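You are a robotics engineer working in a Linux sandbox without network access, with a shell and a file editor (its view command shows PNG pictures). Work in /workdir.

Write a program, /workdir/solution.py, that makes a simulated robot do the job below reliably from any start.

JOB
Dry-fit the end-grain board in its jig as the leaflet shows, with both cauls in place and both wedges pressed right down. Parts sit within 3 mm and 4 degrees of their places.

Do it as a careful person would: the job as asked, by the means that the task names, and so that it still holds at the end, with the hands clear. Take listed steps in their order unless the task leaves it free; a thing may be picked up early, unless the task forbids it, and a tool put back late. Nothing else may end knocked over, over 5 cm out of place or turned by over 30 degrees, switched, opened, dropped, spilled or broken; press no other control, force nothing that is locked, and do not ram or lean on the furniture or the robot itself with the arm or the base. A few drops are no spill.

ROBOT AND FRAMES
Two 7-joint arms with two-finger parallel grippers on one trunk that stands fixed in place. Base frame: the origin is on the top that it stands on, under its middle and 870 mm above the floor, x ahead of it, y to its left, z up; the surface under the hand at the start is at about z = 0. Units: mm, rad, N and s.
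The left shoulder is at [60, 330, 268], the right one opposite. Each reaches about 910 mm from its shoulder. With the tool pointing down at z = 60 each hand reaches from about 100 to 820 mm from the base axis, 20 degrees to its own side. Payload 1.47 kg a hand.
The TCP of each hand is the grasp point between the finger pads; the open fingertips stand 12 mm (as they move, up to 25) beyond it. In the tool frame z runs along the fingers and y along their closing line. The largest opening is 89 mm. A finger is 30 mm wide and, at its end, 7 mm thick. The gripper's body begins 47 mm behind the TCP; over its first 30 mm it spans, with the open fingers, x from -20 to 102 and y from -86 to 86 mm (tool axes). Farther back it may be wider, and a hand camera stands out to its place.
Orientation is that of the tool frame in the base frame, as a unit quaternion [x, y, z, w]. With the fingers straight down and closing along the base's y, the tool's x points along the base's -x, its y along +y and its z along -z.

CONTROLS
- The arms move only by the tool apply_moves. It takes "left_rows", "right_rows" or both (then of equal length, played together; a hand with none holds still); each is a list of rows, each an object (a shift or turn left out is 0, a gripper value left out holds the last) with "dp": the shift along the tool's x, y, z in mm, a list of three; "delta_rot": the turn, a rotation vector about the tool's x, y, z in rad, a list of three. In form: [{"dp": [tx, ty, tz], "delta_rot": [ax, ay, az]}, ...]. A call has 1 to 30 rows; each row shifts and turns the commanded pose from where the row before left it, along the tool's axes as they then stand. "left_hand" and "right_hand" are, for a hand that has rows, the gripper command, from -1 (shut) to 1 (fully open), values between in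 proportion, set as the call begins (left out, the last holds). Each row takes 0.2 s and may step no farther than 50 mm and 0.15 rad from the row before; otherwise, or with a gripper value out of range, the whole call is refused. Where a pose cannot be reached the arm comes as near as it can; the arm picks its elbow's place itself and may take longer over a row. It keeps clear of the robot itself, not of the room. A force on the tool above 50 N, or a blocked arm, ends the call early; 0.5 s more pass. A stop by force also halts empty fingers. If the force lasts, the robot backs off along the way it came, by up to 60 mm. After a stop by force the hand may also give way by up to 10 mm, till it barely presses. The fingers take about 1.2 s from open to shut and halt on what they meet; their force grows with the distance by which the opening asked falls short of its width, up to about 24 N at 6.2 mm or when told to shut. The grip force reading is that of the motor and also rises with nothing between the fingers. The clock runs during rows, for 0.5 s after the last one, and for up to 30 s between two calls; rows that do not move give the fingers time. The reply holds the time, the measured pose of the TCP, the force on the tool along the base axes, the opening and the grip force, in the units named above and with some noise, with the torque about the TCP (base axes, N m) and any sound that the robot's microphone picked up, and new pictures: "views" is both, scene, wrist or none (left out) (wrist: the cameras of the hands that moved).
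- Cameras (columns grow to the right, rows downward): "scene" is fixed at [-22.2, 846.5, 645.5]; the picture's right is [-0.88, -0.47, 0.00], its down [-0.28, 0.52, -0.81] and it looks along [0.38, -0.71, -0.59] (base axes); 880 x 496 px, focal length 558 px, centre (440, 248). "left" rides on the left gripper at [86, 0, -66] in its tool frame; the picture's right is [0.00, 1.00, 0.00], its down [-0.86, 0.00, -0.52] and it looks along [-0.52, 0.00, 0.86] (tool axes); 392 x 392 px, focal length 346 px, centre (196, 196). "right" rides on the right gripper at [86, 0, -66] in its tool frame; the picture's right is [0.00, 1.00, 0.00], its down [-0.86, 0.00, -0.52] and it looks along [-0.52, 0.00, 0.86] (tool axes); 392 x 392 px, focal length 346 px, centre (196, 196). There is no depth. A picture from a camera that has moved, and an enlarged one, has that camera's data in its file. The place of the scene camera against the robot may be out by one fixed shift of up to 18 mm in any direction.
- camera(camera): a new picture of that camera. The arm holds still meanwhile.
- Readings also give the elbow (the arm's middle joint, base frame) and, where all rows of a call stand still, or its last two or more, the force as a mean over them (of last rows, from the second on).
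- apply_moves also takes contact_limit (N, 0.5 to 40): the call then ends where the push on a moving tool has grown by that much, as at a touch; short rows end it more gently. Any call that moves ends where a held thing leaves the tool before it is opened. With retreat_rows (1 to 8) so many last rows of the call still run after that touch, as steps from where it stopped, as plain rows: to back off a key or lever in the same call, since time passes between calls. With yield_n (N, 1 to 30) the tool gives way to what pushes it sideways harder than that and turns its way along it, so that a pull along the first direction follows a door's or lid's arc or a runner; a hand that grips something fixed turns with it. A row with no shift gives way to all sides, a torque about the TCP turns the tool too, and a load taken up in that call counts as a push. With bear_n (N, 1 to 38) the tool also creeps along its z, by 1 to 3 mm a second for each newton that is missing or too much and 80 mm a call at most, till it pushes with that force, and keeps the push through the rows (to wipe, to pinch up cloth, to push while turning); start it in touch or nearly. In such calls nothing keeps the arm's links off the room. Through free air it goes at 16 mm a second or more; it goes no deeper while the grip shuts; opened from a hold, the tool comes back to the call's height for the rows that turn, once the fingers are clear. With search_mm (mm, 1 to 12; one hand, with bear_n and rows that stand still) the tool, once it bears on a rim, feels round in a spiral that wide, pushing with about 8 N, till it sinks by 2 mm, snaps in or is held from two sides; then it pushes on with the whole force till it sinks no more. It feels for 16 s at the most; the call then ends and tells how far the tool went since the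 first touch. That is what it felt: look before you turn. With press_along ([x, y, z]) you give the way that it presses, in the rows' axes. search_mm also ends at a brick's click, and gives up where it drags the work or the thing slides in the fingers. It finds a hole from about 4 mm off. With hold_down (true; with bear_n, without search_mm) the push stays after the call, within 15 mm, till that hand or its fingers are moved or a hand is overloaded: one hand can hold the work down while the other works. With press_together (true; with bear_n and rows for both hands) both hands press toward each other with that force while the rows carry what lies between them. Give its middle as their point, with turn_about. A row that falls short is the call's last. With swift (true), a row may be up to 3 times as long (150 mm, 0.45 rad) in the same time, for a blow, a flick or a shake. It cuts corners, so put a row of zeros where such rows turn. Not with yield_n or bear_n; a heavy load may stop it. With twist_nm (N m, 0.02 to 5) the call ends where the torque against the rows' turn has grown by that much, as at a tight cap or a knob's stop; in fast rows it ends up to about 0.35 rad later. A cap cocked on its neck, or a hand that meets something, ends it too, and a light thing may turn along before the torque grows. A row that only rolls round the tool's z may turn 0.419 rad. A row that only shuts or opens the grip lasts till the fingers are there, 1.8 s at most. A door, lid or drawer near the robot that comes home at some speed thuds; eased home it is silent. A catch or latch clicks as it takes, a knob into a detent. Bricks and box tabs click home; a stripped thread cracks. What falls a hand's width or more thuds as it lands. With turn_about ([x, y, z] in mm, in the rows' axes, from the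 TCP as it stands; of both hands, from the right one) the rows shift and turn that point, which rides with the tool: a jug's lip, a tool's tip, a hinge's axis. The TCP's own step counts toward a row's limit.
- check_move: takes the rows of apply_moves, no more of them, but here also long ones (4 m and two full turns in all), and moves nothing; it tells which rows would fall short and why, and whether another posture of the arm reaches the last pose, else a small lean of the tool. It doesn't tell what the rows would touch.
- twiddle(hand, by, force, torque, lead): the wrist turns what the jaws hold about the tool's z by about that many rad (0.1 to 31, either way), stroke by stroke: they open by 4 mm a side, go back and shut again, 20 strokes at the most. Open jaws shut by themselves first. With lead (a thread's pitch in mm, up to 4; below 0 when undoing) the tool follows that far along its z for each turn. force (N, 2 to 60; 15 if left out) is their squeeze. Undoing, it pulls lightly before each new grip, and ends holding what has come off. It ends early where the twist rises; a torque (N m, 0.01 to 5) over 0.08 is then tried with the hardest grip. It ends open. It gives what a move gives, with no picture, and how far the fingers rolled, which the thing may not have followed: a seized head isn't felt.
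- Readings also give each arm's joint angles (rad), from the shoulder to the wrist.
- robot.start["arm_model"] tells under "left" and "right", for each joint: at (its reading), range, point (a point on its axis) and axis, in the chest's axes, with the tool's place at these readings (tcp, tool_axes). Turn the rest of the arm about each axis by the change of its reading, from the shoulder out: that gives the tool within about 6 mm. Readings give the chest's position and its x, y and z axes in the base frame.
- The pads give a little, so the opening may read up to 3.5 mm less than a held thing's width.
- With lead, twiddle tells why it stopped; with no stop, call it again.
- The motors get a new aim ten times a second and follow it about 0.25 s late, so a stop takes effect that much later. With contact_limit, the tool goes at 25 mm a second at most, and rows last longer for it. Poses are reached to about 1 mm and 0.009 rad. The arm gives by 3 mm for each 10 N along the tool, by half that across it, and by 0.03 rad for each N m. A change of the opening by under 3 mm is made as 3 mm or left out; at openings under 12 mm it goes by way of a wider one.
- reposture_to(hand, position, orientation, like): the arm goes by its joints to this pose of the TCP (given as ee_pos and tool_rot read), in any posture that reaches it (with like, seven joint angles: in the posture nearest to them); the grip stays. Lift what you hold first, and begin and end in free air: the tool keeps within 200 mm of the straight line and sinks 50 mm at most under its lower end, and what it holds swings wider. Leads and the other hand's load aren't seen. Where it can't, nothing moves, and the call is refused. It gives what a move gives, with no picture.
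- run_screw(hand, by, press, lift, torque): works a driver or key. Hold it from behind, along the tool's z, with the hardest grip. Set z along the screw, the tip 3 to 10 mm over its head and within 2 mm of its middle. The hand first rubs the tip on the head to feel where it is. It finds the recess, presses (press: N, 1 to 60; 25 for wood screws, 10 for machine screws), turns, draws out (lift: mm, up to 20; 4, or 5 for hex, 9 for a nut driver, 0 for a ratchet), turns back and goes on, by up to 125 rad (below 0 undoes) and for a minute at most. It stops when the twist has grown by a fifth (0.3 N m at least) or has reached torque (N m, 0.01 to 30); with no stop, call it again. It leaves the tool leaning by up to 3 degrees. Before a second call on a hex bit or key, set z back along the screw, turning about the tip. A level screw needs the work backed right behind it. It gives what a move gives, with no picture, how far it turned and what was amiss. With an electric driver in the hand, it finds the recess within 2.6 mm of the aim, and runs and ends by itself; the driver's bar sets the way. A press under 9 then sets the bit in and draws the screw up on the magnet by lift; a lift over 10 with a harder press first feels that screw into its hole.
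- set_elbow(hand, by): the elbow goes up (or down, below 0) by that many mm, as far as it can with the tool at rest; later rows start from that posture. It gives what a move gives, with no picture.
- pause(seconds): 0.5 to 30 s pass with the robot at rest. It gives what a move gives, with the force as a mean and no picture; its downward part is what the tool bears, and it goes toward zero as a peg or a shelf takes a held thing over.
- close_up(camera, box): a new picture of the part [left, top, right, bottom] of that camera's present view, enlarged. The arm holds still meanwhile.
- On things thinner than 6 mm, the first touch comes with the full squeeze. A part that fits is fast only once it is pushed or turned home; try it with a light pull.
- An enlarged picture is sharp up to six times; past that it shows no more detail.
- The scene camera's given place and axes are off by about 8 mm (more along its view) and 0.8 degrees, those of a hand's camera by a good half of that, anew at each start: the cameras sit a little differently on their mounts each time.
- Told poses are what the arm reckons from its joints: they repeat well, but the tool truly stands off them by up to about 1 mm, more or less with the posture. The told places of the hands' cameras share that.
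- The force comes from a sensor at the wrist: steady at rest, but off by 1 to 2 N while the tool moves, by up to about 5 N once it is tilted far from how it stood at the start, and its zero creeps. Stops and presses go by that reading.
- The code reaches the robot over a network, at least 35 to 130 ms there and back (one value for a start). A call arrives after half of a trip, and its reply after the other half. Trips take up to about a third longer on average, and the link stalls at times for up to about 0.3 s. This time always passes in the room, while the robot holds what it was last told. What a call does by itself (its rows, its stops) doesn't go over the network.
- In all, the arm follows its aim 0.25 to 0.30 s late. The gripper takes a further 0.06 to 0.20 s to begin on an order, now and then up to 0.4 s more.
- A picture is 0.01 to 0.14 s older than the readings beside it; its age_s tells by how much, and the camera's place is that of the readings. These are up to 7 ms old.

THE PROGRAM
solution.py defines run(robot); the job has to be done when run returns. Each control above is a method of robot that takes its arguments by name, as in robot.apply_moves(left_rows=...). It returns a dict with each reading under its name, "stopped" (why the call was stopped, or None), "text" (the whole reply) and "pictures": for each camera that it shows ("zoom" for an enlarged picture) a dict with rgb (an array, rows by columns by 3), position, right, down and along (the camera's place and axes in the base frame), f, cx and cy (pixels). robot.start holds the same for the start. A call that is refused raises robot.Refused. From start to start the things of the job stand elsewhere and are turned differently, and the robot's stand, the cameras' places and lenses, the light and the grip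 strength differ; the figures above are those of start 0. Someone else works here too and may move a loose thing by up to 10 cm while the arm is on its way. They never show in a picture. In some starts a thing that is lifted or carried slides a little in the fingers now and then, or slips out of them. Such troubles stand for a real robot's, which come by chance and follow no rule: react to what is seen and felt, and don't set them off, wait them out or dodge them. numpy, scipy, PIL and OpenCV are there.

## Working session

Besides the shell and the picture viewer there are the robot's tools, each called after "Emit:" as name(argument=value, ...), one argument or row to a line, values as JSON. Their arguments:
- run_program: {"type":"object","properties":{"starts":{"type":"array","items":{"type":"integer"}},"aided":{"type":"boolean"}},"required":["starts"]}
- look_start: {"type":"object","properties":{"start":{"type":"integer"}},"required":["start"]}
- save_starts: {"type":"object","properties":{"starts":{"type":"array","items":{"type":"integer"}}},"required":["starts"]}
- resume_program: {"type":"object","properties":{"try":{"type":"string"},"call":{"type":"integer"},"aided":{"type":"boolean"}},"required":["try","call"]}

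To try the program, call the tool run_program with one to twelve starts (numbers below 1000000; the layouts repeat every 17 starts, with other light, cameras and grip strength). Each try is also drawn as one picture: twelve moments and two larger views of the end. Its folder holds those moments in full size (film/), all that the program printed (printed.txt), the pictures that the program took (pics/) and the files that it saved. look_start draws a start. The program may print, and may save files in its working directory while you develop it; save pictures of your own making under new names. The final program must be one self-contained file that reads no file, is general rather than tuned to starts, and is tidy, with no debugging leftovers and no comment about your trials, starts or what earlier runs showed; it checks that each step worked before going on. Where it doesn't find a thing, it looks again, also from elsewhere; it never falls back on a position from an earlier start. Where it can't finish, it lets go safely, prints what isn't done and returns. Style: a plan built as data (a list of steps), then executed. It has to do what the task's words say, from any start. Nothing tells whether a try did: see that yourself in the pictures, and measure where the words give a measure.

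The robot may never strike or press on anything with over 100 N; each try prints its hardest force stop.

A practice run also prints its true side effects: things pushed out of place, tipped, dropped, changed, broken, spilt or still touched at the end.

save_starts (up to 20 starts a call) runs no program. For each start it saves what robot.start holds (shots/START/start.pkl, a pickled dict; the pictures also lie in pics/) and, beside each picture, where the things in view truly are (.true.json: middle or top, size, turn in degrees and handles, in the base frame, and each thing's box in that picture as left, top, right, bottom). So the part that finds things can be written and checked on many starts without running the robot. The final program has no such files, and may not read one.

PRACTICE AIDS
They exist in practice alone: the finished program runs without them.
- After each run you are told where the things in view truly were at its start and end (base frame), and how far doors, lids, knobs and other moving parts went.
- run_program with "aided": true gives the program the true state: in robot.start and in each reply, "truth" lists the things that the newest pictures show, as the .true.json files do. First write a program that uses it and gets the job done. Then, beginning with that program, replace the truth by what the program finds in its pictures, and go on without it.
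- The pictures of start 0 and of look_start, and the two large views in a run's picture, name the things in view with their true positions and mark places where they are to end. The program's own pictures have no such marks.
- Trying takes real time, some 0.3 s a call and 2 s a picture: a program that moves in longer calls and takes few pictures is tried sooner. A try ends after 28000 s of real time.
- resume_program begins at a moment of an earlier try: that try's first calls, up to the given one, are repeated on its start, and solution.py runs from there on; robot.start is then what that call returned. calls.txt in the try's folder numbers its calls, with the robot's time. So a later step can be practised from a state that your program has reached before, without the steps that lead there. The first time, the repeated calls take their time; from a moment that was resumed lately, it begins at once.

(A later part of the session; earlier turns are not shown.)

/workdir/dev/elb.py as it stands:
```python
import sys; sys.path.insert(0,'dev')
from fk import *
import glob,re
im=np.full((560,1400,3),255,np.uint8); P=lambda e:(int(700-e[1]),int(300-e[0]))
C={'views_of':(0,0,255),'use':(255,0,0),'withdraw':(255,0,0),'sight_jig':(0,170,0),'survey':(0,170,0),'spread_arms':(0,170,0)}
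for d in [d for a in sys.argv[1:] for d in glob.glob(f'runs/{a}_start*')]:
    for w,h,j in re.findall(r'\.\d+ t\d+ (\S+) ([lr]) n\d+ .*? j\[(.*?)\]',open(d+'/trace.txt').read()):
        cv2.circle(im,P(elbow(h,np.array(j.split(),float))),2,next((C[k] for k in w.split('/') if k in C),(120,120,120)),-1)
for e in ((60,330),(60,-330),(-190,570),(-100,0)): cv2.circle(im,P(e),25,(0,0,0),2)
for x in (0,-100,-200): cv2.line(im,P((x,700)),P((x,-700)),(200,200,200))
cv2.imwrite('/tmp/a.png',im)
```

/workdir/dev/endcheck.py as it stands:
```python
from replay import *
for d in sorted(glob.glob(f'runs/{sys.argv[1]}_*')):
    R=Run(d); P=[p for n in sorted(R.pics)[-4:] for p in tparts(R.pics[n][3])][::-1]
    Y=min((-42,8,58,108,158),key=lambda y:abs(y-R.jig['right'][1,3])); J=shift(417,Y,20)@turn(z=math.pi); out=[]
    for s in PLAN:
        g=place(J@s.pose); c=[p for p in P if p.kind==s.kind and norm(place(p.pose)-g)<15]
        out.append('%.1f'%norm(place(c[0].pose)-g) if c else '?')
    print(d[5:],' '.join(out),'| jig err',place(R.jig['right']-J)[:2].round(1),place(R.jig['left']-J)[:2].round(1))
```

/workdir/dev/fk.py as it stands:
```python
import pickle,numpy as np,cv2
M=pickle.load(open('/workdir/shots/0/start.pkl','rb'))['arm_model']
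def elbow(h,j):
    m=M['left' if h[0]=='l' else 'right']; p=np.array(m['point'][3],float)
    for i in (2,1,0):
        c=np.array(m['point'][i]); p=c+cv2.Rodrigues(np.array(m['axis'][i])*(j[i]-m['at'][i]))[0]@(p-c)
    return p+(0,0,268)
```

Emit:
run_program(
  starts=[68,69,70,73,74,76,77,79,80,81,82,83],
  aided=true,
)

```text
start 68: the program ran to its end; ended at 1100 s after 567 calls; force stops 0; side effects: none; picture: runs/020_start68/film.png
truly, at the start (base frame, mm): purpleheart end-grain block middle [427.0, 372.0, 23.0], turned 92.0 degrees; walnut end-grain block middle [428.0, 468.0, 23.0], turned 111.0 degrees; purpleheart end-grain block middle [270.0, -117.0, 23.0], turned -49.0 degrees; walnut end-grain block middle [346.0, 430.0, 23.0], turned -97.0 degrees; maple end-grain block middle [279.0, 457.0, 23.0], turned -97.0 degrees; cherry end-grain block middle [266.0, 355.0, 23.0], turned -97.0 degrees; padauk end-grain block middle [212.0, 483.0, 23.0], turned -97.0 degrees; cherry end-grain block middle [210.0, -235.0, 23.0], turned -90.0 degrees; walnut end-grain block middle [398.0, 282.0, 23.0], turned -97.0 degrees; purpleheart end-grain block middle [256.0, 270.0, 23.0], turned -97.0 degrees; walnut end-grain block middle [329.0, 291.0, 23.0], turned -97.0 degrees; purpleheart end-grain block middle [247.0, -348.0, 23.0], turned 136.0 degrees; taped caul middle [370.0, -255.0, 22.0], turned -90.0 degrees; clamping wedge middle [296.0, -215.0, 32.0], turned 1.0 degrees; taped caul middle [426.0, -279.0, 22.0], turned -90.0 degrees; clamping wedge middle [317.0, -342.0, 32.0], turned 124.0 degrees
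truly, at the end (base frame, mm): purpleheart end-grain block middle [399.0, 140.0, 34.0], turned 0.0 degrees; walnut end-grain block middle [256.0, 68.0, 34.0], turned -90.0 degrees; purpleheart end-grain block middle [399.0, -4.0, 34.0], turned -90.0 degrees; walnut end-grain block middle [399.0, 68.0, 34.0], turned 90.0 degrees; maple end-grain block middle [363.0, 86.0, 34.0], turned 90.0 degrees; cherry end-grain block middle [309.0, 104.0, 34.0], turned 0.0 degrees; padauk end-grain block middle [327.0, 68.0, 34.0], turned 180.0 degrees; cherry end-grain block middle [345.0, 32.0, 34.0], turned 180.0 degrees; maple end-grain block middle [291.0, 50.0, 34.0], turned 90.0 degrees; walnut end-grain block middle [327.0, 140.0, 34.0], turned 0.0 degrees; purpleheart end-grain block middle [255.0, 140.0, 34.0], turned 0.0 degrees; walnut end-grain block middle [327.0, -4.0, 34.0], turned 0.0 degrees; purpleheart end-grain block middle [255.0, -4.0, 34.0], turned 180.0 degrees; taped caul middle [326.0, -30.0, 33.0], turned 180.0 degrees; clamping wedge middle [328.0, -48.0, 43.0], turned -90.0 degrees; taped caul middle [229.0, 69.0, 33.0], turned -90.0 degrees
The board is dry-fitted, with both cauls in place and both wedges down.
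END t 1099.9 calls 567

start 69: the program ran to its end; ended at 898 s after 530 calls; force stops 0; side effects: none; picture: runs/020_start69/film.png
truly, at the start (base frame, mm): purpleheart end-grain block middle [180.0, 74.0, 23.0], turned 25.0 degrees; walnut end-grain block middle [440.0, 335.0, 23.0], turned 15.0 degrees; purpleheart end-grain block middle [179.0, -266.0, 23.0], turned -166.0 degrees; walnut end-grain block middle [350.0, 275.0, 23.0], turned -90.0 degrees; maple end-grain block middle [280.0, 293.0, 23.0], turned -90.0 degrees; cherry end-grain block middle [280.0, 190.0, 23.0], turned -90.0 degrees; padauk end-grain block middle [433.0, 258.0, 23.0], turned -45.0 degrees; cherry end-grain block middle [207.0, -395.0, 23.0], turned -127.0 degrees; maple end-grain block middle [211.0, 150.0, 23.0], turned 121.0 degrees; walnut end-grain block middle [397.0, 189.0, 23.0], turned 1.0 degrees; purpleheart end-grain block middle [280.0, 105.0, 23.0], turned -90.0 degrees; walnut end-grain block middle [193.0, 261.0, 23.0], turned -139.0 degrees; purpleheart end-grain block middle [211.0, -468.0, 23.0], turned -87.0 degrees; taped caul middle [368.0, -394.0, 22.0], turned -87.0 degrees; clamping wedge middle [308.0, -301.0, 32.0], turned -114.0 degrees; taped caul middle [423.0, -391.0, 22.0], turned -87.0 degrees
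truly, at the end (base frame, mm): purpleheart end-grain block middle [399.0, -154.0, 34.0], turned 0.0 degrees; walnut end-grain block middle [327.0, -10.0, 34.0], turned 0.0 degrees; purpleheart end-grain block middle [255.0, -154.0, 34.0], turned 180.0 degrees; walnut end-grain block middle [399.0, -82.0, 34.0], turned -90.0 degrees; maple end-grain block middle [291.0, -100.0, 34.0], turned -90.0 degrees; cherry end-grain block middle [309.0, -46.0, 34.0], turned 0.0 degrees; padauk end-grain block middle [327.0, -82.0, 34.0], turned 180.0 degrees; cherry end-grain block middle [345.0, -118.0, 34.0], turned 0.0 degrees; maple end-grain block middle [363.0, -64.0, 34.0], turned 90.0 degrees; walnut end-grain block middle [327.0, -154.0, 34.0], turned 180.0 degrees; purpleheart end-grain block middle [399.0, -10.0, 34.0], turned 180.0 degrees; walnut end-grain block middle [255.0, -82.0, 34.0], turned 90.0 degrees; purpleheart end-grain block middle [255.0, -10.0, 34.0], turned 90.0 degrees; taped caul middle [326.0, -180.0, 33.0], turned 0.0 degrees; clamping wedge middle [211.0, -82.0, 43.0], turned 180.0 degrees; taped caul middle [229.0, -82.0, 33.0], turned 90.0 degrees
Looking again: the fingers missed the purpleheart
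The board is dry-fitted, with both cauls in place and both wedges down.
END t 898.2 calls 530

start 70: the program ran to its end; ended at 1122 s after 574 calls; force stops 0; side effects: none; picture: runs/020_start70/film.png
truly, at the start (base frame, mm): purpleheart end-grain block middle [206.0, 199.0, 23.0], turned -155.0 degrees; walnut end-grain block middle [418.0, 314.0, 23.0], turned -94.0 degrees; purpleheart end-grain block middle [247.0, -221.0, 23.0], turned 61.0 degrees; walnut end-grain block middle [348.0, 318.0, 23.0], turned -94.0 degrees; maple end-grain block middle [273.0, 377.0, 23.0], turned 90.0 degrees; cherry end-grain block middle [273.0, 238.0, 23.0], turned -94.0 degrees; padauk end-grain block middle [211.0, 363.0, 23.0], turned -94.0 degrees; cherry end-grain block middle [230.0, -313.0, 23.0], turned -67.0 degrees; maple end-grain block middle [193.0, 283.0, 23.0], turned -95.0 degrees; walnut end-grain block middle [409.0, 174.0, 23.0], turned -94.0 degrees; purpleheart end-grain block middle [278.0, 128.0, 23.0], turned 44.0 degrees; walnut end-grain block middle [339.0, 178.0, 23.0], turned -94.0 degrees; purpleheart end-grain block middle [214.0, -409.0, 23.0], turned 98.0 degrees; taped caul middle [369.0, -319.0, 22.0], turned -94.0 degrees; clamping wedge middle [291.0, -280.0, 32.0], turned 177.0 degrees; taped caul middle [422.0, -347.0, 22.0], turned -93.0 degrees
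truly, at the end (base frame, mm): purpleheart end-grain block middle [399.0, -104.0, 34.0], turned 180.0 degrees; walnut end-grain block middle [255.0, -32.0, 34.0], turned 90.0 degrees; purpleheart end-grain block middle [255.0, 40.0, 34.0], turned 180.0 degrees; walnut end-grain block middle [327.0, 40.0, 34.0], turned 180.0 degrees; maple end-grain block middle [363.0, -14.0, 34.0], turned 90.0 degrees; cherry end-grain block middle [309.0, 4.0, 34.0], turned 180.0 degrees; padauk end-grain block middle [327.0, -32.0, 34.0], turned 180.0 degrees; cherry end-grain block middle [345.0, -68.0, 34.0], turned 0.0 degrees; maple end-grain block middle [291.0, -50.0, 34.0], turned 90.0 degrees; walnut end-grain block middle [399.0, -32.0, 34.0], turned -90.0 degrees; purpleheart end-grain block middle [399.0, 40.0, 34.0], turned 0.0 degrees; walnut end-grain block middle [327.0, -104.0, 34.0], turned 0.0 degrees; purpleheart end-grain block middle [255.0, -104.0, 34.0], turned 180.0 degrees; taped caul middle [229.0, -33.0, 33.0], turned -90.0 degrees; clamping wedge middle [211.0, -32.0, 43.0], turned 180.0 degrees; taped caul middle [327.0, -130.0, 33.0], turned 180.0 degrees
Looking again: the walnut is not where it was seen
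The board is dry-fitted, with both cauls in place and both wedges down.
END t 1121.5 calls 574

start 73: the program ran to its end; ended at 973 s after 558 calls; force stops 0; side effects: none; picture: runs/020_start73/film.png
truly, at the start (base frame, mm): purpleheart end-grain block middle [181.0, 139.0, 23.0], turned -95.0 degrees; walnut end-grain block middle [406.0, 288.0, 23.0], turned -95.0 degrees; purpleheart end-grain block middle [281.0, -384.0, 23.0], turned -96.0 degrees; walnut end-grain block middle [347.0, 344.0, 23.0], turned -113.0 degrees; maple end-grain block middle [268.0, 319.0, 23.0], turned -95.0 degrees; cherry end-grain block middle [259.0, 217.0, 23.0], turned -95.0 degrees; padauk end-grain block middle [194.0, 314.0, 23.0], turned -159.0 degrees; cherry end-grain block middle [196.0, -373.0, 23.0], turned 142.0 degrees; maple end-grain block middle [190.0, 238.0, 23.0], turned -95.0 degrees; walnut end-grain block middle [393.0, 149.0, 23.0], turned -95.0 degrees; purpleheart end-grain block middle [256.0, 102.0, 23.0], turned -161.0 degrees; walnut end-grain block middle [323.0, 155.0, 23.0], turned -95.0 degrees; purpleheart end-grain block middle [223.0, -458.0, 23.0], turned -78.0 degrees; taped caul middle [370.0, -405.0, 22.0], turned -90.0 degrees; clamping wedge middle [307.0, -277.0, 32.0], turned -53.0 degrees; taped caul middle [425.0, -405.0, 22.0], turned -90.0 degrees
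truly, at the end (base frame, mm): purpleheart end-grain block middle [399.0, -154.0, 34.0], turned -90.0 degrees; walnut end-grain block middle [255.0, -82.0, 34.0], turned -90.0 degrees; purpleheart end-grain block middle [255.0, -10.0, 34.0], turned 90.0 degrees; walnut end-grain block middle [327.0, -154.0, 34.0], turned 180.0 degrees; maple end-grain block middle [363.0, -64.0, 34.0], turned -90.0 degrees; cherry end-grain block middle [309.0, -46.0, 34.0], turned 0.0 degrees; padauk end-grain block middle [327.0, -82.0, 34.0], turned 90.0 degrees; cherry end-grain block middle [345.0, -118.0, 34.0], turned 180.0 degrees; maple end-grain block middle [291.0, -100.0, 34.0], turned -90.0 degrees; walnut end-grain block middle [399.0, -82.0, 34.0], turned -90.0 degrees; purpleheart end-grain block middle [399.0, -10.0, 34.0], turned -90.0 degrees; walnut end-grain block middle [327.0, -10.0, 34.0], turned 0.0 degrees; purpleheart end-grain block middle [255.0, -154.0, 34.0], turned 0.0 degrees; taped caul middle [229.0, -82.0, 33.0], turned 90.0 degrees; clamping wedge middle [211.0, -82.0, 43.0], turned -180.0 degrees; taped caul middle [327.0, -180.0, 33.0], turned 0.0 degrees
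Looking again: stopped in row 4 (left hand): the held thing left the tool; the commanded pose is now the measured one
Looking again: stopped in row 6 (right hand): the held thing left the tool; the commanded pose is now the measured one
The board is dry-fitted, with both cauls in place and both wedges down.
END t 972.9 calls 558

start 74: the program ran to its end; ended at 1262 s after 740 calls; force stops 0; side effects: none; picture: runs/020_start74/film.png
truly, at the start (base frame, mm): purpleheart end-grain block middle [216.0, 169.0, 23.0], turned 3.0 degrees; walnut end-grain block middle [409.0, 333.0, 23.0], turned -87.0 degrees; purpleheart end-grain block middle [241.0, -234.0, 23.0], turned 156.0 degrees; walnut end-grain block middle [339.0, 328.0, 23.0], turned -87.0 degrees; maple end-grain block middle [268.0, 342.0, 23.0], turned -87.0 degrees; cherry end-grain block middle [275.0, 239.0, 23.0], turned -87.0 degrees; padauk end-grain block middle [182.0, 382.0, 23.0], turned 107.0 degrees; cherry end-grain block middle [261.0, -368.0, 23.0], turned 17.0 degrees; maple end-grain block middle [192.0, 248.0, 23.0], turned 0.0 degrees; walnut end-grain block middle [418.0, 193.0, 23.0], turned -87.0 degrees; purpleheart end-grain block middle [281.0, 141.0, 23.0], turned 70.0 degrees; walnut end-grain block middle [348.0, 189.0, 23.0], turned -87.0 degrees; purpleheart end-grain block middle [231.0, -453.0, 23.0], turned 18.0 degrees; taped caul middle [370.0, -355.0, 22.0], turned -90.0 degrees; clamping wedge middle [290.0, -295.0, 32.0], turned -180.0 degrees; taped caul middle [425.0, -355.0, 22.0], turned -90.0 degrees
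truly, at the end (base frame, mm): purpleheart end-grain block middle [399.0, -104.0, 34.0], turned -90.0 degrees; walnut end-grain block middle [255.0, -32.0, 34.0], turned 90.0 degrees; purpleheart end-grain block middle [255.0, -104.0, 34.0], turned -90.0 degrees; walnut end-grain block middle [327.0, -104.0, 34.0], turned 0.0 degrees; maple end-grain block middle [363.0, -14.0, 34.0], turned -90.0 degrees; cherry end-grain block middle [309.0, 4.0, 34.0], turned 0.0 degrees; padauk end-grain block middle [327.0, -32.0, 34.0], turned 0.0 degrees; cherry end-grain block middle [345.0, -68.0, 34.0], turned 0.0 degrees; maple end-grain block middle [291.0, -50.0, 34.0], turned -90.0 degrees; walnut end-grain block middle [327.0, 40.0, 34.0], turned 0.0 degrees; purpleheart end-grain block middle [399.0, 40.0, 34.0], turned 90.0 degrees; walnut end-grain block middle [399.0, -32.0, 34.0], turned -90.0 degrees; purpleheart end-grain block middle [255.0, 40.0, 34.0], turned 90.0 degrees; taped caul middle [229.0, -32.0, 33.0], turned 90.0 degrees; clamping wedge middle [328.0, -148.0, 43.0], turned -90.0 degrees; taped caul middle [327.0, -130.0, 33.0], turned 0.0 degrees
Looking again: the cherry is not where it was seen
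Looking again: stopped in row 6 (left hand): the held thing left the tool; the commanded pose is now the measured one
Looking again: stopped in row 19 (left hand): the held thing left the tool; the commanded pose is now the measured one
The board is dry-fitted, with both cauls in place and both wedges down.
END t 1261.9 calls 740

start 76: the program ran to its end; ended at 931 s after 559 calls; force stops 0; side effects: none; picture: runs/020_start76/film.png
truly, at the start (base frame, mm): purpleheart end-grain block middle [214.0, 47.0, 23.0], turned -89.0 degrees; walnut end-grain block middle [442.0, 203.0, 23.0], turned -152.0 degrees; purpleheart end-grain block middle [249.0, -422.0, 23.0], turned 52.0 degrees; walnut end-grain block middle [352.0, 219.0, 23.0], turned -89.0 degrees; maple end-grain block middle [281.0, 236.0, 23.0], turned -89.0 degrees; cherry end-grain block middle [283.0, 133.0, 23.0], turned -89.0 degrees; padauk end-grain block middle [228.0, 274.0, 23.0], turned 5.0 degrees; cherry end-grain block middle [381.0, -335.0, 23.0], turned 175.0 degrees; maple end-grain block middle [192.0, 144.0, 23.0], turned 171.0 degrees; walnut end-grain block middle [424.0, 80.0, 23.0], turned -89.0 degrees; purpleheart end-grain block middle [284.0, 48.0, 23.0], turned -89.0 degrees; walnut end-grain block middle [354.0, 79.0, 23.0], turned -89.0 degrees; purpleheart end-grain block middle [229.0, -543.0, 23.0], turned 145.0 degrees; taped caul middle [370.0, -455.0, 22.0], turned -90.0 degrees; clamping wedge middle [303.0, -318.0, 32.0], turned -154.0 degrees; taped caul middle [425.0, -455.0, 22.0], turned -90.0 degrees
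truly, at the end (base frame, mm): purpleheart end-grain block middle [399.0, -204.0, 34.0], turned -90.0 degrees; walnut end-grain block middle [327.0, -60.0, 34.0], turned 180.0 degrees; purpleheart end-grain block middle [255.0, -204.0, 34.0], turned 0.0 degrees; walnut end-grain block middle [327.0, -204.0, 34.0], turned 0.0 degrees; maple end-grain block middle [363.0, -114.0, 34.0], turned -90.0 degrees; cherry end-grain block middle [309.0, -96.0, 34.0], turned 0.0 degrees; padauk end-grain block middle [327.0, -132.0, 34.0], turned -90.0 degrees; cherry end-grain block middle [345.0, -168.0, 34.0], turned 180.0 degrees; maple end-grain block middle [291.0, -150.0, 34.0], turned 90.0 degrees; walnut end-grain block middle [255.0, -132.0, 34.0], turned -90.0 degrees; purpleheart end-grain block middle [399.0, -60.0, 34.0], turned -90.0 degrees; walnut end-grain block middle [399.0, -132.0, 34.0], turned -90.0 degrees; purpleheart end-grain block middle [255.0, -60.0, 34.0], turned -90.0 degrees; taped caul middle [327.0, -230.0, 33.0], turned 0.0 degrees; clamping wedge middle [211.0, -132.0, 43.0], turned -180.0 degrees; taped caul middle [229.0, -132.0, 33.0], turned 90.0 degrees
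Looking again: stopped in row 10 (left hand): the held thing left the tool; the commanded pose is now the measured one
Looking again: stopped in row 11 (left hand): the held thing left the tool; the commanded pose is now the measured one
Looking again: stopped in row 5 (left hand): the held thing left the tool; the commanded pose is now the measured one
The board is dry-fitted, with both cauls in place and both wedges down.
END t 930.9 calls 559

start 77: the program ran to its end; ended at 979 s after 536 calls; force stops 0; side effects: none; picture: runs/020_start77/film.png
truly, at the start (base frame, mm): purpleheart end-grain block middle [180.0, 280.0, 23.0], turned -82.0 degrees; walnut end-grain block middle [450.0, 442.0, 23.0], turned -57.0 degrees; purpleheart end-grain block middle [266.0, -268.0, 23.0], turned 52.0 degrees; walnut end-grain block middle [350.0, 425.0, 23.0], turned -90.0 degrees; maple end-grain block middle [258.0, 480.0, 23.0], turned -5.0 degrees; cherry end-grain block middle [280.0, 340.0, 23.0], turned -90.0 degrees; padauk end-grain block middle [178.0, 438.0, 23.0], turned 147.0 degrees; cherry end-grain block middle [184.0, -228.0, 23.0], turned 36.0 degrees; maple end-grain block middle [210.0, 355.0, 23.0], turned -90.0 degrees; walnut end-grain block middle [420.0, 285.0, 23.0], turned -90.0 degrees; purpleheart end-grain block middle [286.0, 270.0, 23.0], turned -2.0 degrees; walnut end-grain block middle [350.0, 285.0, 23.0], turned -90.0 degrees; purpleheart end-grain block middle [242.0, -329.0, 23.0], turned -104.0 degrees; taped caul middle [370.0, -255.0, 22.0], turned -90.0 degrees; clamping wedge middle [267.0, -177.0, 32.0], turned -45.0 degrees; taped caul middle [425.0, -255.0, 22.0], turned -90.0 degrees
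truly, at the end (base frame, mm): purpleheart end-grain block middle [255.0, -4.0, 34.0], turned -180.0 degrees; walnut end-grain block middle [255.0, 68.0, 34.0], turned -90.0 degrees; purpleheart end-grain block middle [399.0, -4.0, 34.0], turned 0.0 degrees; walnut end-grain block middle [399.0, 68.0, 34.0], turned 90.0 degrees; maple end-grain block middle [363.0, 86.0, 34.0], turned -90.0 degrees; cherry end-grain block middle [309.0, 104.0, 34.0], turned 0.0 degrees; padauk end-grain block middle [327.0, 68.0, 34.0], turned 0.0 degrees; cherry end-grain block middle [345.0, 32.0, 34.0], turned 0.0 degrees; maple end-grain block middle [291.0, 50.0, 34.0], turned -90.0 degrees; walnut end-grain block middle [327.0, -4.0, 34.0], turned 0.0 degrees; purpleheart end-grain block middle [399.0, 140.0, 34.0], turned 90.0 degrees; walnut end-grain block middle [327.0, 140.0, 34.0], turned 0.0 degrees; purpleheart end-grain block middle [255.0, 140.0, 34.0], turned 0.0 degrees; taped caul middle [327.0, -30.0, 33.0], turned -180.0 degrees; clamping wedge middle [328.0, -48.0, 43.0], turned -90.0 degrees; taped caul middle [229.0, 68.0, 33.0], turned -90.0 degrees
Looking again: the left arm fell short
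The board is dry-fitted, with both cauls in place and both wedges down.
END t 978.9 calls 536

start 79: the program ran to its end; ended at 872 s after 512 calls; force stops 0; side effects: none; picture: runs/020_start79/film.png
truly, at the start (base frame, mm): purpleheart end-grain block middle [177.0, 214.0, 23.0], turned 84.0 degrees; walnut end-grain block middle [402.0, 407.0, 23.0], turned -87.0 degrees; purpleheart end-grain block middle [182.0, -190.0, 23.0], turned 138.0 degrees; walnut end-grain block middle [332.0, 403.0, 23.0], turned -87.0 degrees; maple end-grain block middle [261.0, 417.0, 23.0], turned -87.0 degrees; cherry end-grain block middle [267.0, 314.0, 23.0], turned -87.0 degrees; padauk end-grain block middle [195.0, 396.0, 23.0], turned 5.0 degrees; cherry end-grain block middle [210.0, -285.0, 23.0], turned -90.0 degrees; maple end-grain block middle [196.0, 326.0, 23.0], turned -87.0 degrees; walnut end-grain block middle [429.0, 279.0, 23.0], turned -83.0 degrees; purpleheart end-grain block middle [272.0, 243.0, 23.0], turned -174.0 degrees; walnut end-grain block middle [340.0, 263.0, 23.0], turned -87.0 degrees; purpleheart end-grain block middle [207.0, -397.0, 23.0], turned -60.0 degrees; taped caul middle [370.0, -305.0, 22.0], turned -90.0 degrees; clamping wedge middle [297.0, -180.0, 32.0], turned 55.0 degrees; taped caul middle [448.0, -325.0, 22.0], turned 85.0 degrees
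truly, at the end (base frame, mm): purpleheart end-grain block middle [399.0, -54.0, 34.0], turned 0.0 degrees; walnut end-grain block middle [327.0, 90.0, 34.0], turned 180.0 degrees; purpleheart end-grain block middle [255.0, 90.0, 34.0], turned 180.0 degrees; walnut end-grain block middle [327.0, -54.0, 34.0], turned 180.0 degrees; maple end-grain block middle [363.0, 36.0, 34.0], turned 90.0 degrees; cherry end-grain block middle [309.0, 54.0, 34.0], turned 0.0 degrees; padauk end-grain block middle [327.0, 18.0, 34.0], turned 90.0 degrees; cherry end-grain block middle [345.0, -18.0, 34.0], turned 180.0 degrees; maple end-grain block middle [291.0, 0.0, 34.0], turned 90.0 degrees; walnut end-grain block middle [255.0, 18.0, 34.0], turned -90.0 degrees; purpleheart end-grain block middle [399.0, 90.0, 34.0], turned -90.0 degrees; walnut end-grain block middle [399.0, 18.0, 34.0], turned -90.0 degrees; purpleheart end-grain block middle [255.0, -54.0, 34.0], turned 180.0 degrees; taped caul middle [229.0, 19.0, 33.0], turned -90.0 degrees; clamping wedge middle [326.0, -98.0, 43.0], turned -90.0 degrees; taped caul middle [327.0, -80.0, 33.0], turned 0.0 degrees
The board is dry-fitted, with both cauls in place and both wedges down.
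END t 872.2 calls 512

start 80: the program ran to its end; ended at 1034 s after 629 calls; force stops 0; side effects: none; picture: runs/020_start80/film.png
truly, at the start (base frame, mm): purpleheart end-grain block middle [205.0, 272.0, 23.0], turned -19.0 degrees; walnut end-grain block middle [407.0, 484.0, 23.0], turned 101.0 degrees; purpleheart end-grain block middle [204.0, -119.0, 23.0], turned 70.0 degrees; walnut end-grain block middle [278.0, 462.0, 23.0], turned -79.0 degrees; maple end-grain block middle [180.0, 481.0, 23.0], turned -169.0 degrees; cherry end-grain block middle [270.0, 332.0, 23.0], turned -89.0 degrees; padauk end-grain block middle [404.0, 391.0, 23.0], turned 2.0 degrees; cherry end-grain block middle [244.0, -196.0, 23.0], turned 93.0 degrees; maple end-grain block middle [193.0, 403.0, 23.0], turned 90.0 degrees; walnut end-grain block middle [410.0, 278.0, 23.0], turned -89.0 degrees; purpleheart end-grain block middle [271.0, 247.0, 23.0], turned -89.0 degrees; walnut end-grain block middle [340.0, 277.0, 23.0], turned -89.0 degrees; purpleheart end-grain block middle [187.0, -339.0, 23.0], turned -161.0 degrees; taped caul middle [370.0, -255.0, 22.0], turned -90.0 degrees; clamping wedge middle [290.0, -195.0, 32.0], turned -180.0 degrees; taped caul middle [449.0, -216.0, 22.0], turned 111.0 degrees
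truly, at the end (base frame, mm): purpleheart end-grain block middle [255.0, 140.0, 34.0], turned -90.0 degrees; walnut end-grain block middle [327.0, 140.0, 34.0], turned 0.0 degrees; purpleheart end-grain block middle [399.0, -4.0, 34.0], turned 0.0 degrees; walnut end-grain block middle [399.0, 68.0, 34.0], turned 90.0 degrees; maple end-grain block middle [291.0, 50.0, 34.0], turned 90.0 degrees; cherry end-grain block middle [309.0, 104.0, 34.0], turned 0.0 degrees; padauk end-grain block middle [327.0, 68.0, 34.0], turned 0.0 degrees; cherry end-grain block middle [345.0, 32.0, 34.0], turned 180.0 degrees; maple end-grain block middle [363.0, 86.0, 34.0], turned 90.0 degrees; walnut end-grain block middle [255.0, 68.0, 34.0], turned -90.0 degrees; purpleheart end-grain block middle [399.0, 140.0, 34.0], turned -90.0 degrees; walnut end-grain block middle [327.0, -4.0, 34.0], turned 0.0 degrees; purpleheart end-grain block middle [255.0, -4.0, 34.0], turned 0.0 degrees; taped caul middle [327.0, -30.0, 33.0], turned -180.0 degrees; clamping wedge middle [211.0, 69.0, 43.0], turned -180.0 degrees; taped caul middle [229.0, 69.0, 33.0], turned -90.0 degrees
Looking again: stopped in row 8 (left hand): the held thing left the tool; the commanded pose is now the measured one
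Looking again: stopped in row 8 (right hand): the held thing left the tool; the commanded pose is now the measured one
Looking again: stopped in row 10 (left hand): the held thing left the tool; the commanded pose is now the measured one
Looking again: stopped in row 6 (right hand): the held thing left the tool; the commanded pose is now the measured one
Looking again: stopped in row 8 (right hand): the held thing left the tool; the commanded pose is now the measured one
Looking again: stopped in row 9 (left hand): the held thing left the tool; the commanded pose is now the measured one
The board is dry-fitted, with both cauls in place and both wedges down.
END t 1034.2 calls 629

start 81: the program ran to its end; ended at 918 s after 541 calls; force stops 0; side effects: none; picture: runs/020_start81/film.png
truly, at the start (base frame, mm): purpleheart end-grain block middle [191.0, 248.0, 23.0], turned 116.0 degrees; walnut end-grain block middle [407.0, 424.0, 23.0], turned -85.0 degrees; purpleheart end-grain block middle [304.0, -127.0, 23.0], turned -104.0 degrees; walnut end-grain block middle [337.0, 419.0, 23.0], turned -85.0 degrees; maple end-grain block middle [266.0, 431.0, 23.0], turned -85.0 degrees; cherry end-grain block middle [274.0, 328.0, 23.0], turned -85.0 degrees; padauk end-grain block middle [209.0, 478.0, 23.0], turned 176.0 degrees; cherry end-grain block middle [180.0, -179.0, 23.0], turned 4.0 degrees; maple end-grain block middle [203.0, 338.0, 23.0], turned -85.0 degrees; walnut end-grain block middle [418.0, 285.0, 23.0], turned -85.0 degrees; purpleheart end-grain block middle [291.0, 237.0, 23.0], turned 9.0 degrees; walnut end-grain block middle [348.0, 279.0, 23.0], turned -85.0 degrees; purpleheart end-grain block middle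 [216.0, -343.0, 23.0], turned -9.0 degrees; taped caul middle [353.0, -250.0, 22.0], turned -89.0 degrees; clamping wedge middle [257.0, -227.0, 32.0], turned -147.0 degrees; taped caul middle [432.0, -251.0, 22.0], turned -92.0 degrees
truly, at the end (base frame, mm): purpleheart end-grain block middle [255.0, 140.0, 34.0], turned 90.0 degrees; walnut end-grain block middle [327.0, 140.0, 34.0], turned 180.0 degrees; purpleheart end-grain block middle [399.0, -4.0, 34.0], turned 180.0 degrees; walnut end-grain block middle [399.0, 68.0, 34.0], turned 90.0 degrees; maple end-grain block middle [363.0, 86.0, 34.0], turned 90.0 degrees; cherry end-grain block middle [309.0, 104.0, 34.0], turned 0.0 degrees; padauk end-grain block middle [327.0, 68.0, 34.0], turned 90.0 degrees; cherry end-grain block middle [345.0, 32.0, 34.0], turned 0.0 degrees; maple end-grain block middle [291.0, 50.0, 34.0], turned -90.0 degrees; walnut end-grain block middle [255.0, 68.0, 34.0], turned -90.0 degrees; purpleheart end-grain block middle [399.0, 140.0, 34.0], turned 0.0 degrees; walnut end-grain block middle [327.0, -4.0, 34.0], turned 0.0 degrees; purpleheart end-grain block middle [255.0, -4.0, 34.0], turned 180.0 degrees; taped caul middle [327.0, -30.0, 33.0], turned 180.0 degrees; clamping wedge middle [327.0, -48.0, 43.0], turned -90.0 degrees; taped caul middle [229.0, 67.0, 33.0], turned -90.0 degrees
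Looking again: the walnut is not where it was seen
Looking again: the walnut could not be gripped as it lay
The board is dry-fitted, with both cauls in place and both wedges down.
END t 917.8 calls 541

start 82: the program ran to its end; ended at 1152 s after 573 calls; force stops 0; side effects: none; picture: runs/020_start82/film.png
truly, at the start (base frame, mm): purpleheart end-grain block middle [184.0, 29.0, 23.0], turned 3.0 degrees; walnut end-grain block middle [437.0, 295.0, 23.0], turned 155.0 degrees; purpleheart end-grain block middle [315.0, -322.0, 23.0], turned -73.0 degrees; walnut end-grain block middle [349.0, 240.0, 23.0], turned -89.0 degrees; maple end-grain block middle [191.0, 187.0, 23.0], turned -118.0 degrees; cherry end-grain block middle [280.0, 154.0, 23.0], turned -89.0 degrees; padauk end-grain block middle [184.0, 275.0, 23.0], turned -16.0 degrees; cherry end-grain block middle [200.0, -432.0, 23.0], turned -30.0 degrees; maple end-grain block middle [192.0, 108.0, 23.0], turned 9.0 degrees; walnut end-grain block middle [421.0, 102.0, 23.0], turned -89.0 degrees; purpleheart end-grain block middle [282.0, 69.0, 23.0], turned -89.0 degrees; walnut end-grain block middle [351.0, 100.0, 23.0], turned -89.0 degrees; taped caul middle [370.0, -455.0, 22.0], turned -90.0 degrees; clamping wedge middle [248.0, -364.0, 32.0], turned -121.0 degrees; taped caul middle [425.0, -455.0, 22.0], turned -90.0 degrees; clamping wedge middle [260.0, -513.0, 32.0], turned 179.0 degrees
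truly, at the end (base frame, mm): purpleheart end-grain block middle [399.0, -204.0, 34.0], turned 0.0 degrees; walnut end-grain block middle [255.0, -132.0, 34.0], turned 90.0 degrees; purpleheart end-grain block middle [255.0, -60.0, 34.0], turned 0.0 degrees; walnut end-grain block middle [327.0, -204.0, 34.0], turned 0.0 degrees; maple end-grain block middle [363.0, -114.0, 34.0], turned -90.0 degrees; cherry end-grain block middle [309.0, -96.0, 34.0], turned 0.0 degrees; padauk end-grain block middle [327.0, -132.0, 34.0], turned -90.0 degrees; cherry end-grain block middle [345.0, -168.0, 34.0], turned 0.0 degrees; maple end-grain block middle [291.0, -150.0, 34.0], turned -90.0 degrees; walnut end-grain block middle [327.0, -60.0, 34.0], turned 0.0 degrees; purpleheart end-grain block middle [399.0, -60.0, 34.0], turned -90.0 degrees; walnut end-grain block middle [399.0, -132.0, 34.0], turned -90.0 degrees; purpleheart end-grain block middle [255.0, -204.0, 34.0], turned 0.0 degrees; taped caul middle [327.0, -230.0, 33.0], turned 0.0 degrees; clamping wedge middle [211.0, -134.0, 43.0], turned 180.0 degrees; taped caul middle [229.0, -133.0, 33.0], turned 90.0 degrees
Looking again: the cherry is not where it was seen
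The board is dry-fitted, with both cauls in place and both wedges down.
END t 1151.5 calls 573

start 83: the program ran to its end; ended at 969 s after 580 calls; force stops 0; side effects: none; picture: runs/020_start83/film.png
truly, at the start (base frame, mm): purpleheart end-grain block middle [205.0, 149.0, 23.0], turned -90.0 degrees; walnut end-grain block middle [415.0, 318.0, 23.0], turned -90.0 degrees; purpleheart end-grain block middle [213.0, -216.0, 23.0], turned -76.0 degrees; walnut end-grain block middle [345.0, 318.0, 23.0], turned -90.0 degrees; maple end-grain block middle [276.0, 336.0, 23.0], turned -90.0 degrees; cherry end-grain block middle [276.0, 249.0, 23.0], turned -174.0 degrees; padauk end-grain block middle [198.0, 387.0, 23.0], turned 83.0 degrees; cherry end-grain block middle [210.0, -335.0, 23.0], turned -90.0 degrees; maple end-grain block middle [205.0, 249.0, 23.0], turned -90.0 degrees; walnut end-grain block middle [415.0, 178.0, 23.0], turned -90.0 degrees; purpleheart end-grain block middle [267.0, 123.0, 23.0], turned -153.0 degrees; walnut end-grain block middle [345.0, 178.0, 23.0], turned -90.0 degrees; purpleheart end-grain block middle [291.0, -461.0, 23.0], turned -15.0 degrees; taped caul middle [371.0, -355.0, 22.0], turned -90.0 degrees; clamping wedge middle [290.0, -295.0, 32.0], turned -180.0 degrees; taped caul middle [425.0, -355.0, 22.0], turned -90.0 degrees
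truly, at the end (base frame, mm): purpleheart end-grain block middle [399.0, -104.0, 34.0], turned -90.0 degrees; walnut end-grain block middle [327.0, -104.0, 34.0], turned 0.0 degrees; purpleheart end-grain block middle [255.0, -104.0, 34.0], turned 0.0 degrees; walnut end-grain block middle [255.0, -32.0, 34.0], turned -90.0 degrees; maple end-grain block middle [363.0, -14.0, 34.0], turned -90.0 degrees; cherry end-grain block middle [309.0, 4.0, 34.0], turned 180.0 degrees; padauk end-grain block middle [327.0, -32.0, 34.0], turned 0.0 degrees; cherry end-grain block middle [345.0, -68.0, 34.0], turned 0.0 degrees; maple end-grain block middle [291.0, -50.0, 34.0], turned -90.0 degrees; walnut end-grain block middle [399.0, -32.0, 34.0], turned -90.0 degrees; purpleheart end-grain block middle [399.0, 40.0, 34.0], turned -90.0 degrees; walnut end-grain block middle [327.0, 40.0, 34.0], turned 0.0 degrees; purpleheart end-grain block middle [255.0, 40.0, 34.0], turned 90.0 degrees; taped caul middle [229.0, -32.0, 33.0], turned -90.0 degrees; clamping wedge middle [328.0, -148.0, 43.0], turned -90.0 degrees; taped caul middle [328.0, -130.0, 33.0], turned 0.0 degrees
Looking again: stopped in row 7 (left hand): the held thing left the tool; the commanded pose is now the measured one
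The board is dry-fitted, with both cauls in place and both wedges down.
END t 969.3 calls 580
```

```bash
cd /workdir; cp -r src /tmp/src_020; export OMP_NUM_THREADS=1 OPENBLAS_NUM_THREADS=1; python3 dev/endcheck.py 020; python3 dev/elb.py 020; grep -c "leant on\|hardest press" runs/020_*/trace.txt | tr '\n' ' '; grep -c reposture runs/020_*/calls.txt | tr '\n' ' '; echo; F='s/  +/ /g; s/\[ /[/g; s/ \]/]/g'; for x in "69 fingers missed" "77 fell short"; do set -- $x; f=runs/020_start$1/trace.txt; n=$(grep -n "Looking.*$2 $3" $f | head -1 | cut -d: -f1); sed -n "$((n-9)),$((n))p" $f | sed -E "$F" | cut -c1-170; done
```

```text
020_start68 0.0 0.0 0.0 0.0 0.0 0.0 0.0 0.0 0.0 0.0 0.0 1.0 0.0 1.0 1.0 1.0 1.0 | jig err [ 1.8 -0.4] [0.2 0.5]
020_start69 0.0 0.0 0.0 0.0 0.0 0.0 0.0 0.0 0.0 0.0 0.0 0.0 0.0 1.0 0.0 ? 0.0 | jig err [-0.6 -0.3] [-1.   0.1]
020_start70 0.0 0.0 0.0 0.0 0.0 0.0 0.0 0.0 0.0 0.0 0.0 0.0 0.0 0.0 1.0 ? 0.0 | jig err [ 0.6 -0.1] [0.2 0.9]
020_start73 0.0 0.0 0.0 0.0 0.0 0.0 0.0 0.0 0.0 0.0 0.0 0.0 0.0 0.0 0.0 ? 0.0 | jig err [-1.2  0.9] [ 0.1 -1.4]
020_start74 0.0 0.0 0.0 0.0 0.0 0.0 0.0 0.0 0.0 0.0 0.0 0.0 0.0 0.0 0.0 1.0 ? | jig err [0.9 0.5] [ 0.7 -0.8]
020_start76 0.0 0.0 0.0 0.0 0.0 0.0 0.0 0.0 0.0 0.0 0.0 0.0 0.0 0.0 0.0 ? 0.0 | jig err [0.1 0.2] [0.6 0. ]
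020_start77 0.0 0.0 0.0 0.0 0.0 0.0 0.0 0.0 0.0 0.0 0.0 0.0 0.0 0.0 0.0 1.0 ? | jig err [1.3 0.8] [-0.2  0.1]
020_start79 0.0 0.0 0.0 0.0 0.0 0.0 0.0 0.0 0.0 0.0 0.0 0.0 0.0 0.0 1.0 1.0 ? | jig err [-0.6 -0.4] [-1.1  0.3]
020_start80 0.0 0.0 0.0 0.0 0.0 0.0 0.0 0.0 0.0 0.0 0.0 0.0 0.0 0.0 1.0 ? 1.0 | jig err [-0.7 -1.1] [-0.3 -1.3]
020_start81 0.0 0.0 0.0 0.0 0.0 0.0 0.0 0.0 0.0 0.0 0.0 0.0 0.0 0.0 1.0 0.0 ? | jig err [ 1.1 -0.8] [ 0.6 -0.5]
020_start82 0.0 0.0 0.0 0.0 0.0 0.0 0.0 0.0 0.0 0.0 0.0 0.0 0.0 0.0 1.0 ? 2.0 | jig err [ 0.6 -0.3] [ 0.4 -0.5]
020_start83 0.0 0.0 0.0 0.0 0.0 0.0 0.0 0.0 0.0 0.0 0.0 0.0 0.0 1.0 0.0 1.0 ? | jig err [1.2 0.1] [ 1.  -0.7]
runs/020_start68/trace.txt:0 runs/020_start69/trace.txt:0 runs/020_start70/trace.txt:0 runs/020_start73/trace.txt:0 runs/020_start74/trace.txt:0 runs/020_start76/trace.txt:0 runs/020_start77/trace.txt:0 runs/020_start79/trace.txt:0 runs/020_start80/trace.txt:0 runs/020_start81/trace.txt:0 runs/020_start82/trace.txt:0 runs/020_start83/trace.txt:0 runs/020_start68/calls.txt:0 runs/020_start69/calls.txt:0 runs/020_start70/calls.txt:0 runs/020_start73/calls.txt:0 runs/020_start74/calls.txt:1 runs/020_start76/calls.txt:0 runs/020_start77/calls.txt:0 runs/020_start79/calls.txt:0 runs/020_start80/calls.txt:0 runs/020_start81/calls.txt:1 runs/020_start82/calls.txt:0 runs/020_start83/calls.txt:0 
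STEP 0 purpleheart call 42 t74
 plan cpu 0.1 left purp [279.8 105.3 23.] y0.5 t0 s0.98 grip [0. 0. 22.4] w36/50 pick [-89.5 0. -0.] put [398. -9.9 33.8] [-90. 0. -0.]
 .44 t83 take/travel/go l n17 [279. 105.2 100.7] F[0. -0.4 0.] w88.8 g0.1 j[0.98 -0.31 -0.19 2.76 -0.09 0.69 -0.70] 
 @45 take: purp [279.4 105.3 23.] y-0.1 t0 s0.99 | true [280.0, 105.0, 23.0] y-90.0 t0 err [-0.6 0.3 0.]
 .46 t85 fetch/take/set_fingers l n1 [279. 105.4 100.7] F[-0.1 -0.4 -0.2] w50.1 g0.1 j[0.98 -0.32 -0.19 2.76 -0.09 0.69 -0.70] 
 .47 t87 take/ease/feel l n7 [279.7 105.4 75.7] F[-0.1 -0.4 -0.1] w50.1 g0.0 j[0.98 -0.23 -0.20 2.78 -0.08 0.59 -0.72] 
 .48 t89 fetch/take/feel l n8 [280.5 105. 45.3] F[0.1 -0.3 -0.1] w50.1 g0.1 j[0.99 -0.12 -0.20 2.80 -0.05 0.46 -0.74] 
 .49 t91 fetch/take/set_fingers l n1 [280.5 105. 45.3] F[0.2 -0.2 -0.1] w0.0 g20.2 j[0.99 -0.12 -0.20 2.80 -0.05 0.46 -0.74] 
 .50 t92 fetch/take/set_fingers l n1 [280.5 105. 45.3] F[0.2 -0.5 0.1] w50.4 g0.0 j[0.99 -0.12 -0.20 2.80 -0.05 0.46 -0.74] 
Looking again: the fingers missed the purpleheart
 .264 t497 park/travel/go r n14 [430.4 -490.8 319.] F[-0.1 -0.2 -0.1] w88.8 g0.0 j[-0.47 -0.26 0.05 2.05 0.02 1.35 -0.43] 
 plan cpu 0.1 left mapl [209.8 355. 23.] y89.7 t0 s0.92 grip [21.2 0. 21.3] w36/56 pick [89.7 -17.2 -0.] put [290.5 50.2 34.] [-90.1 -17.2 -0.]
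 .266 t500 take/travel/go l n13 [210.1 375.5 122.1] F[0.5 -0.3 -0.5] w88.8 g0.1 j[-0.58 -1.02 -0.07 3.08 0.19 1.26 0.88] 
 .267 t502 travel/ease/feel l n6 [209.3 376.1 99.6] F[0.3 -0.3 -0.6] w88.8 g0.1 j[-0.58 -0.97 -0.08 3.13 0.20 1.16 0.85] 
 @268 take: mapl [209.7 356. 23.] y89.8 t0 s0.99 | true [210.0, 355.0, 23.0] y-90.0 t0 err [-0.3 1. 0.]
 .269 t504 fetch/take/set_fingers l n1 [209.3 376.1 99.6] F[0.2 -0.4 -0.6] w55.6 g0.1 j[-0.58 -0.97 -0.08 3.13 0.20 1.16 0.85] 
 .270 t506 take/ease/feel l n7 [210.2 377.2 74.3] F[0.2 -0.2 -0.3] w55.6 g0.0 j[-0.67 -0.85 0.09 3.16 0.35 1.04 0.74] 
 .271 t507 fetch/take/feel l n7 [210.2 377.1 66.2] F[0.4 -0.3 -0.5] w55.6 g0.1 j[-0.80 -0.82 0.29 3.16 0.53 1.04 0.62] 
 TEXT ["left hand out of reach, approached as far as the arm can: row 3 (row 3: the arm would meet the robot's body; short by 5.0 mm and 0.0 rad)"]
Looking again: the left arm fell short
```

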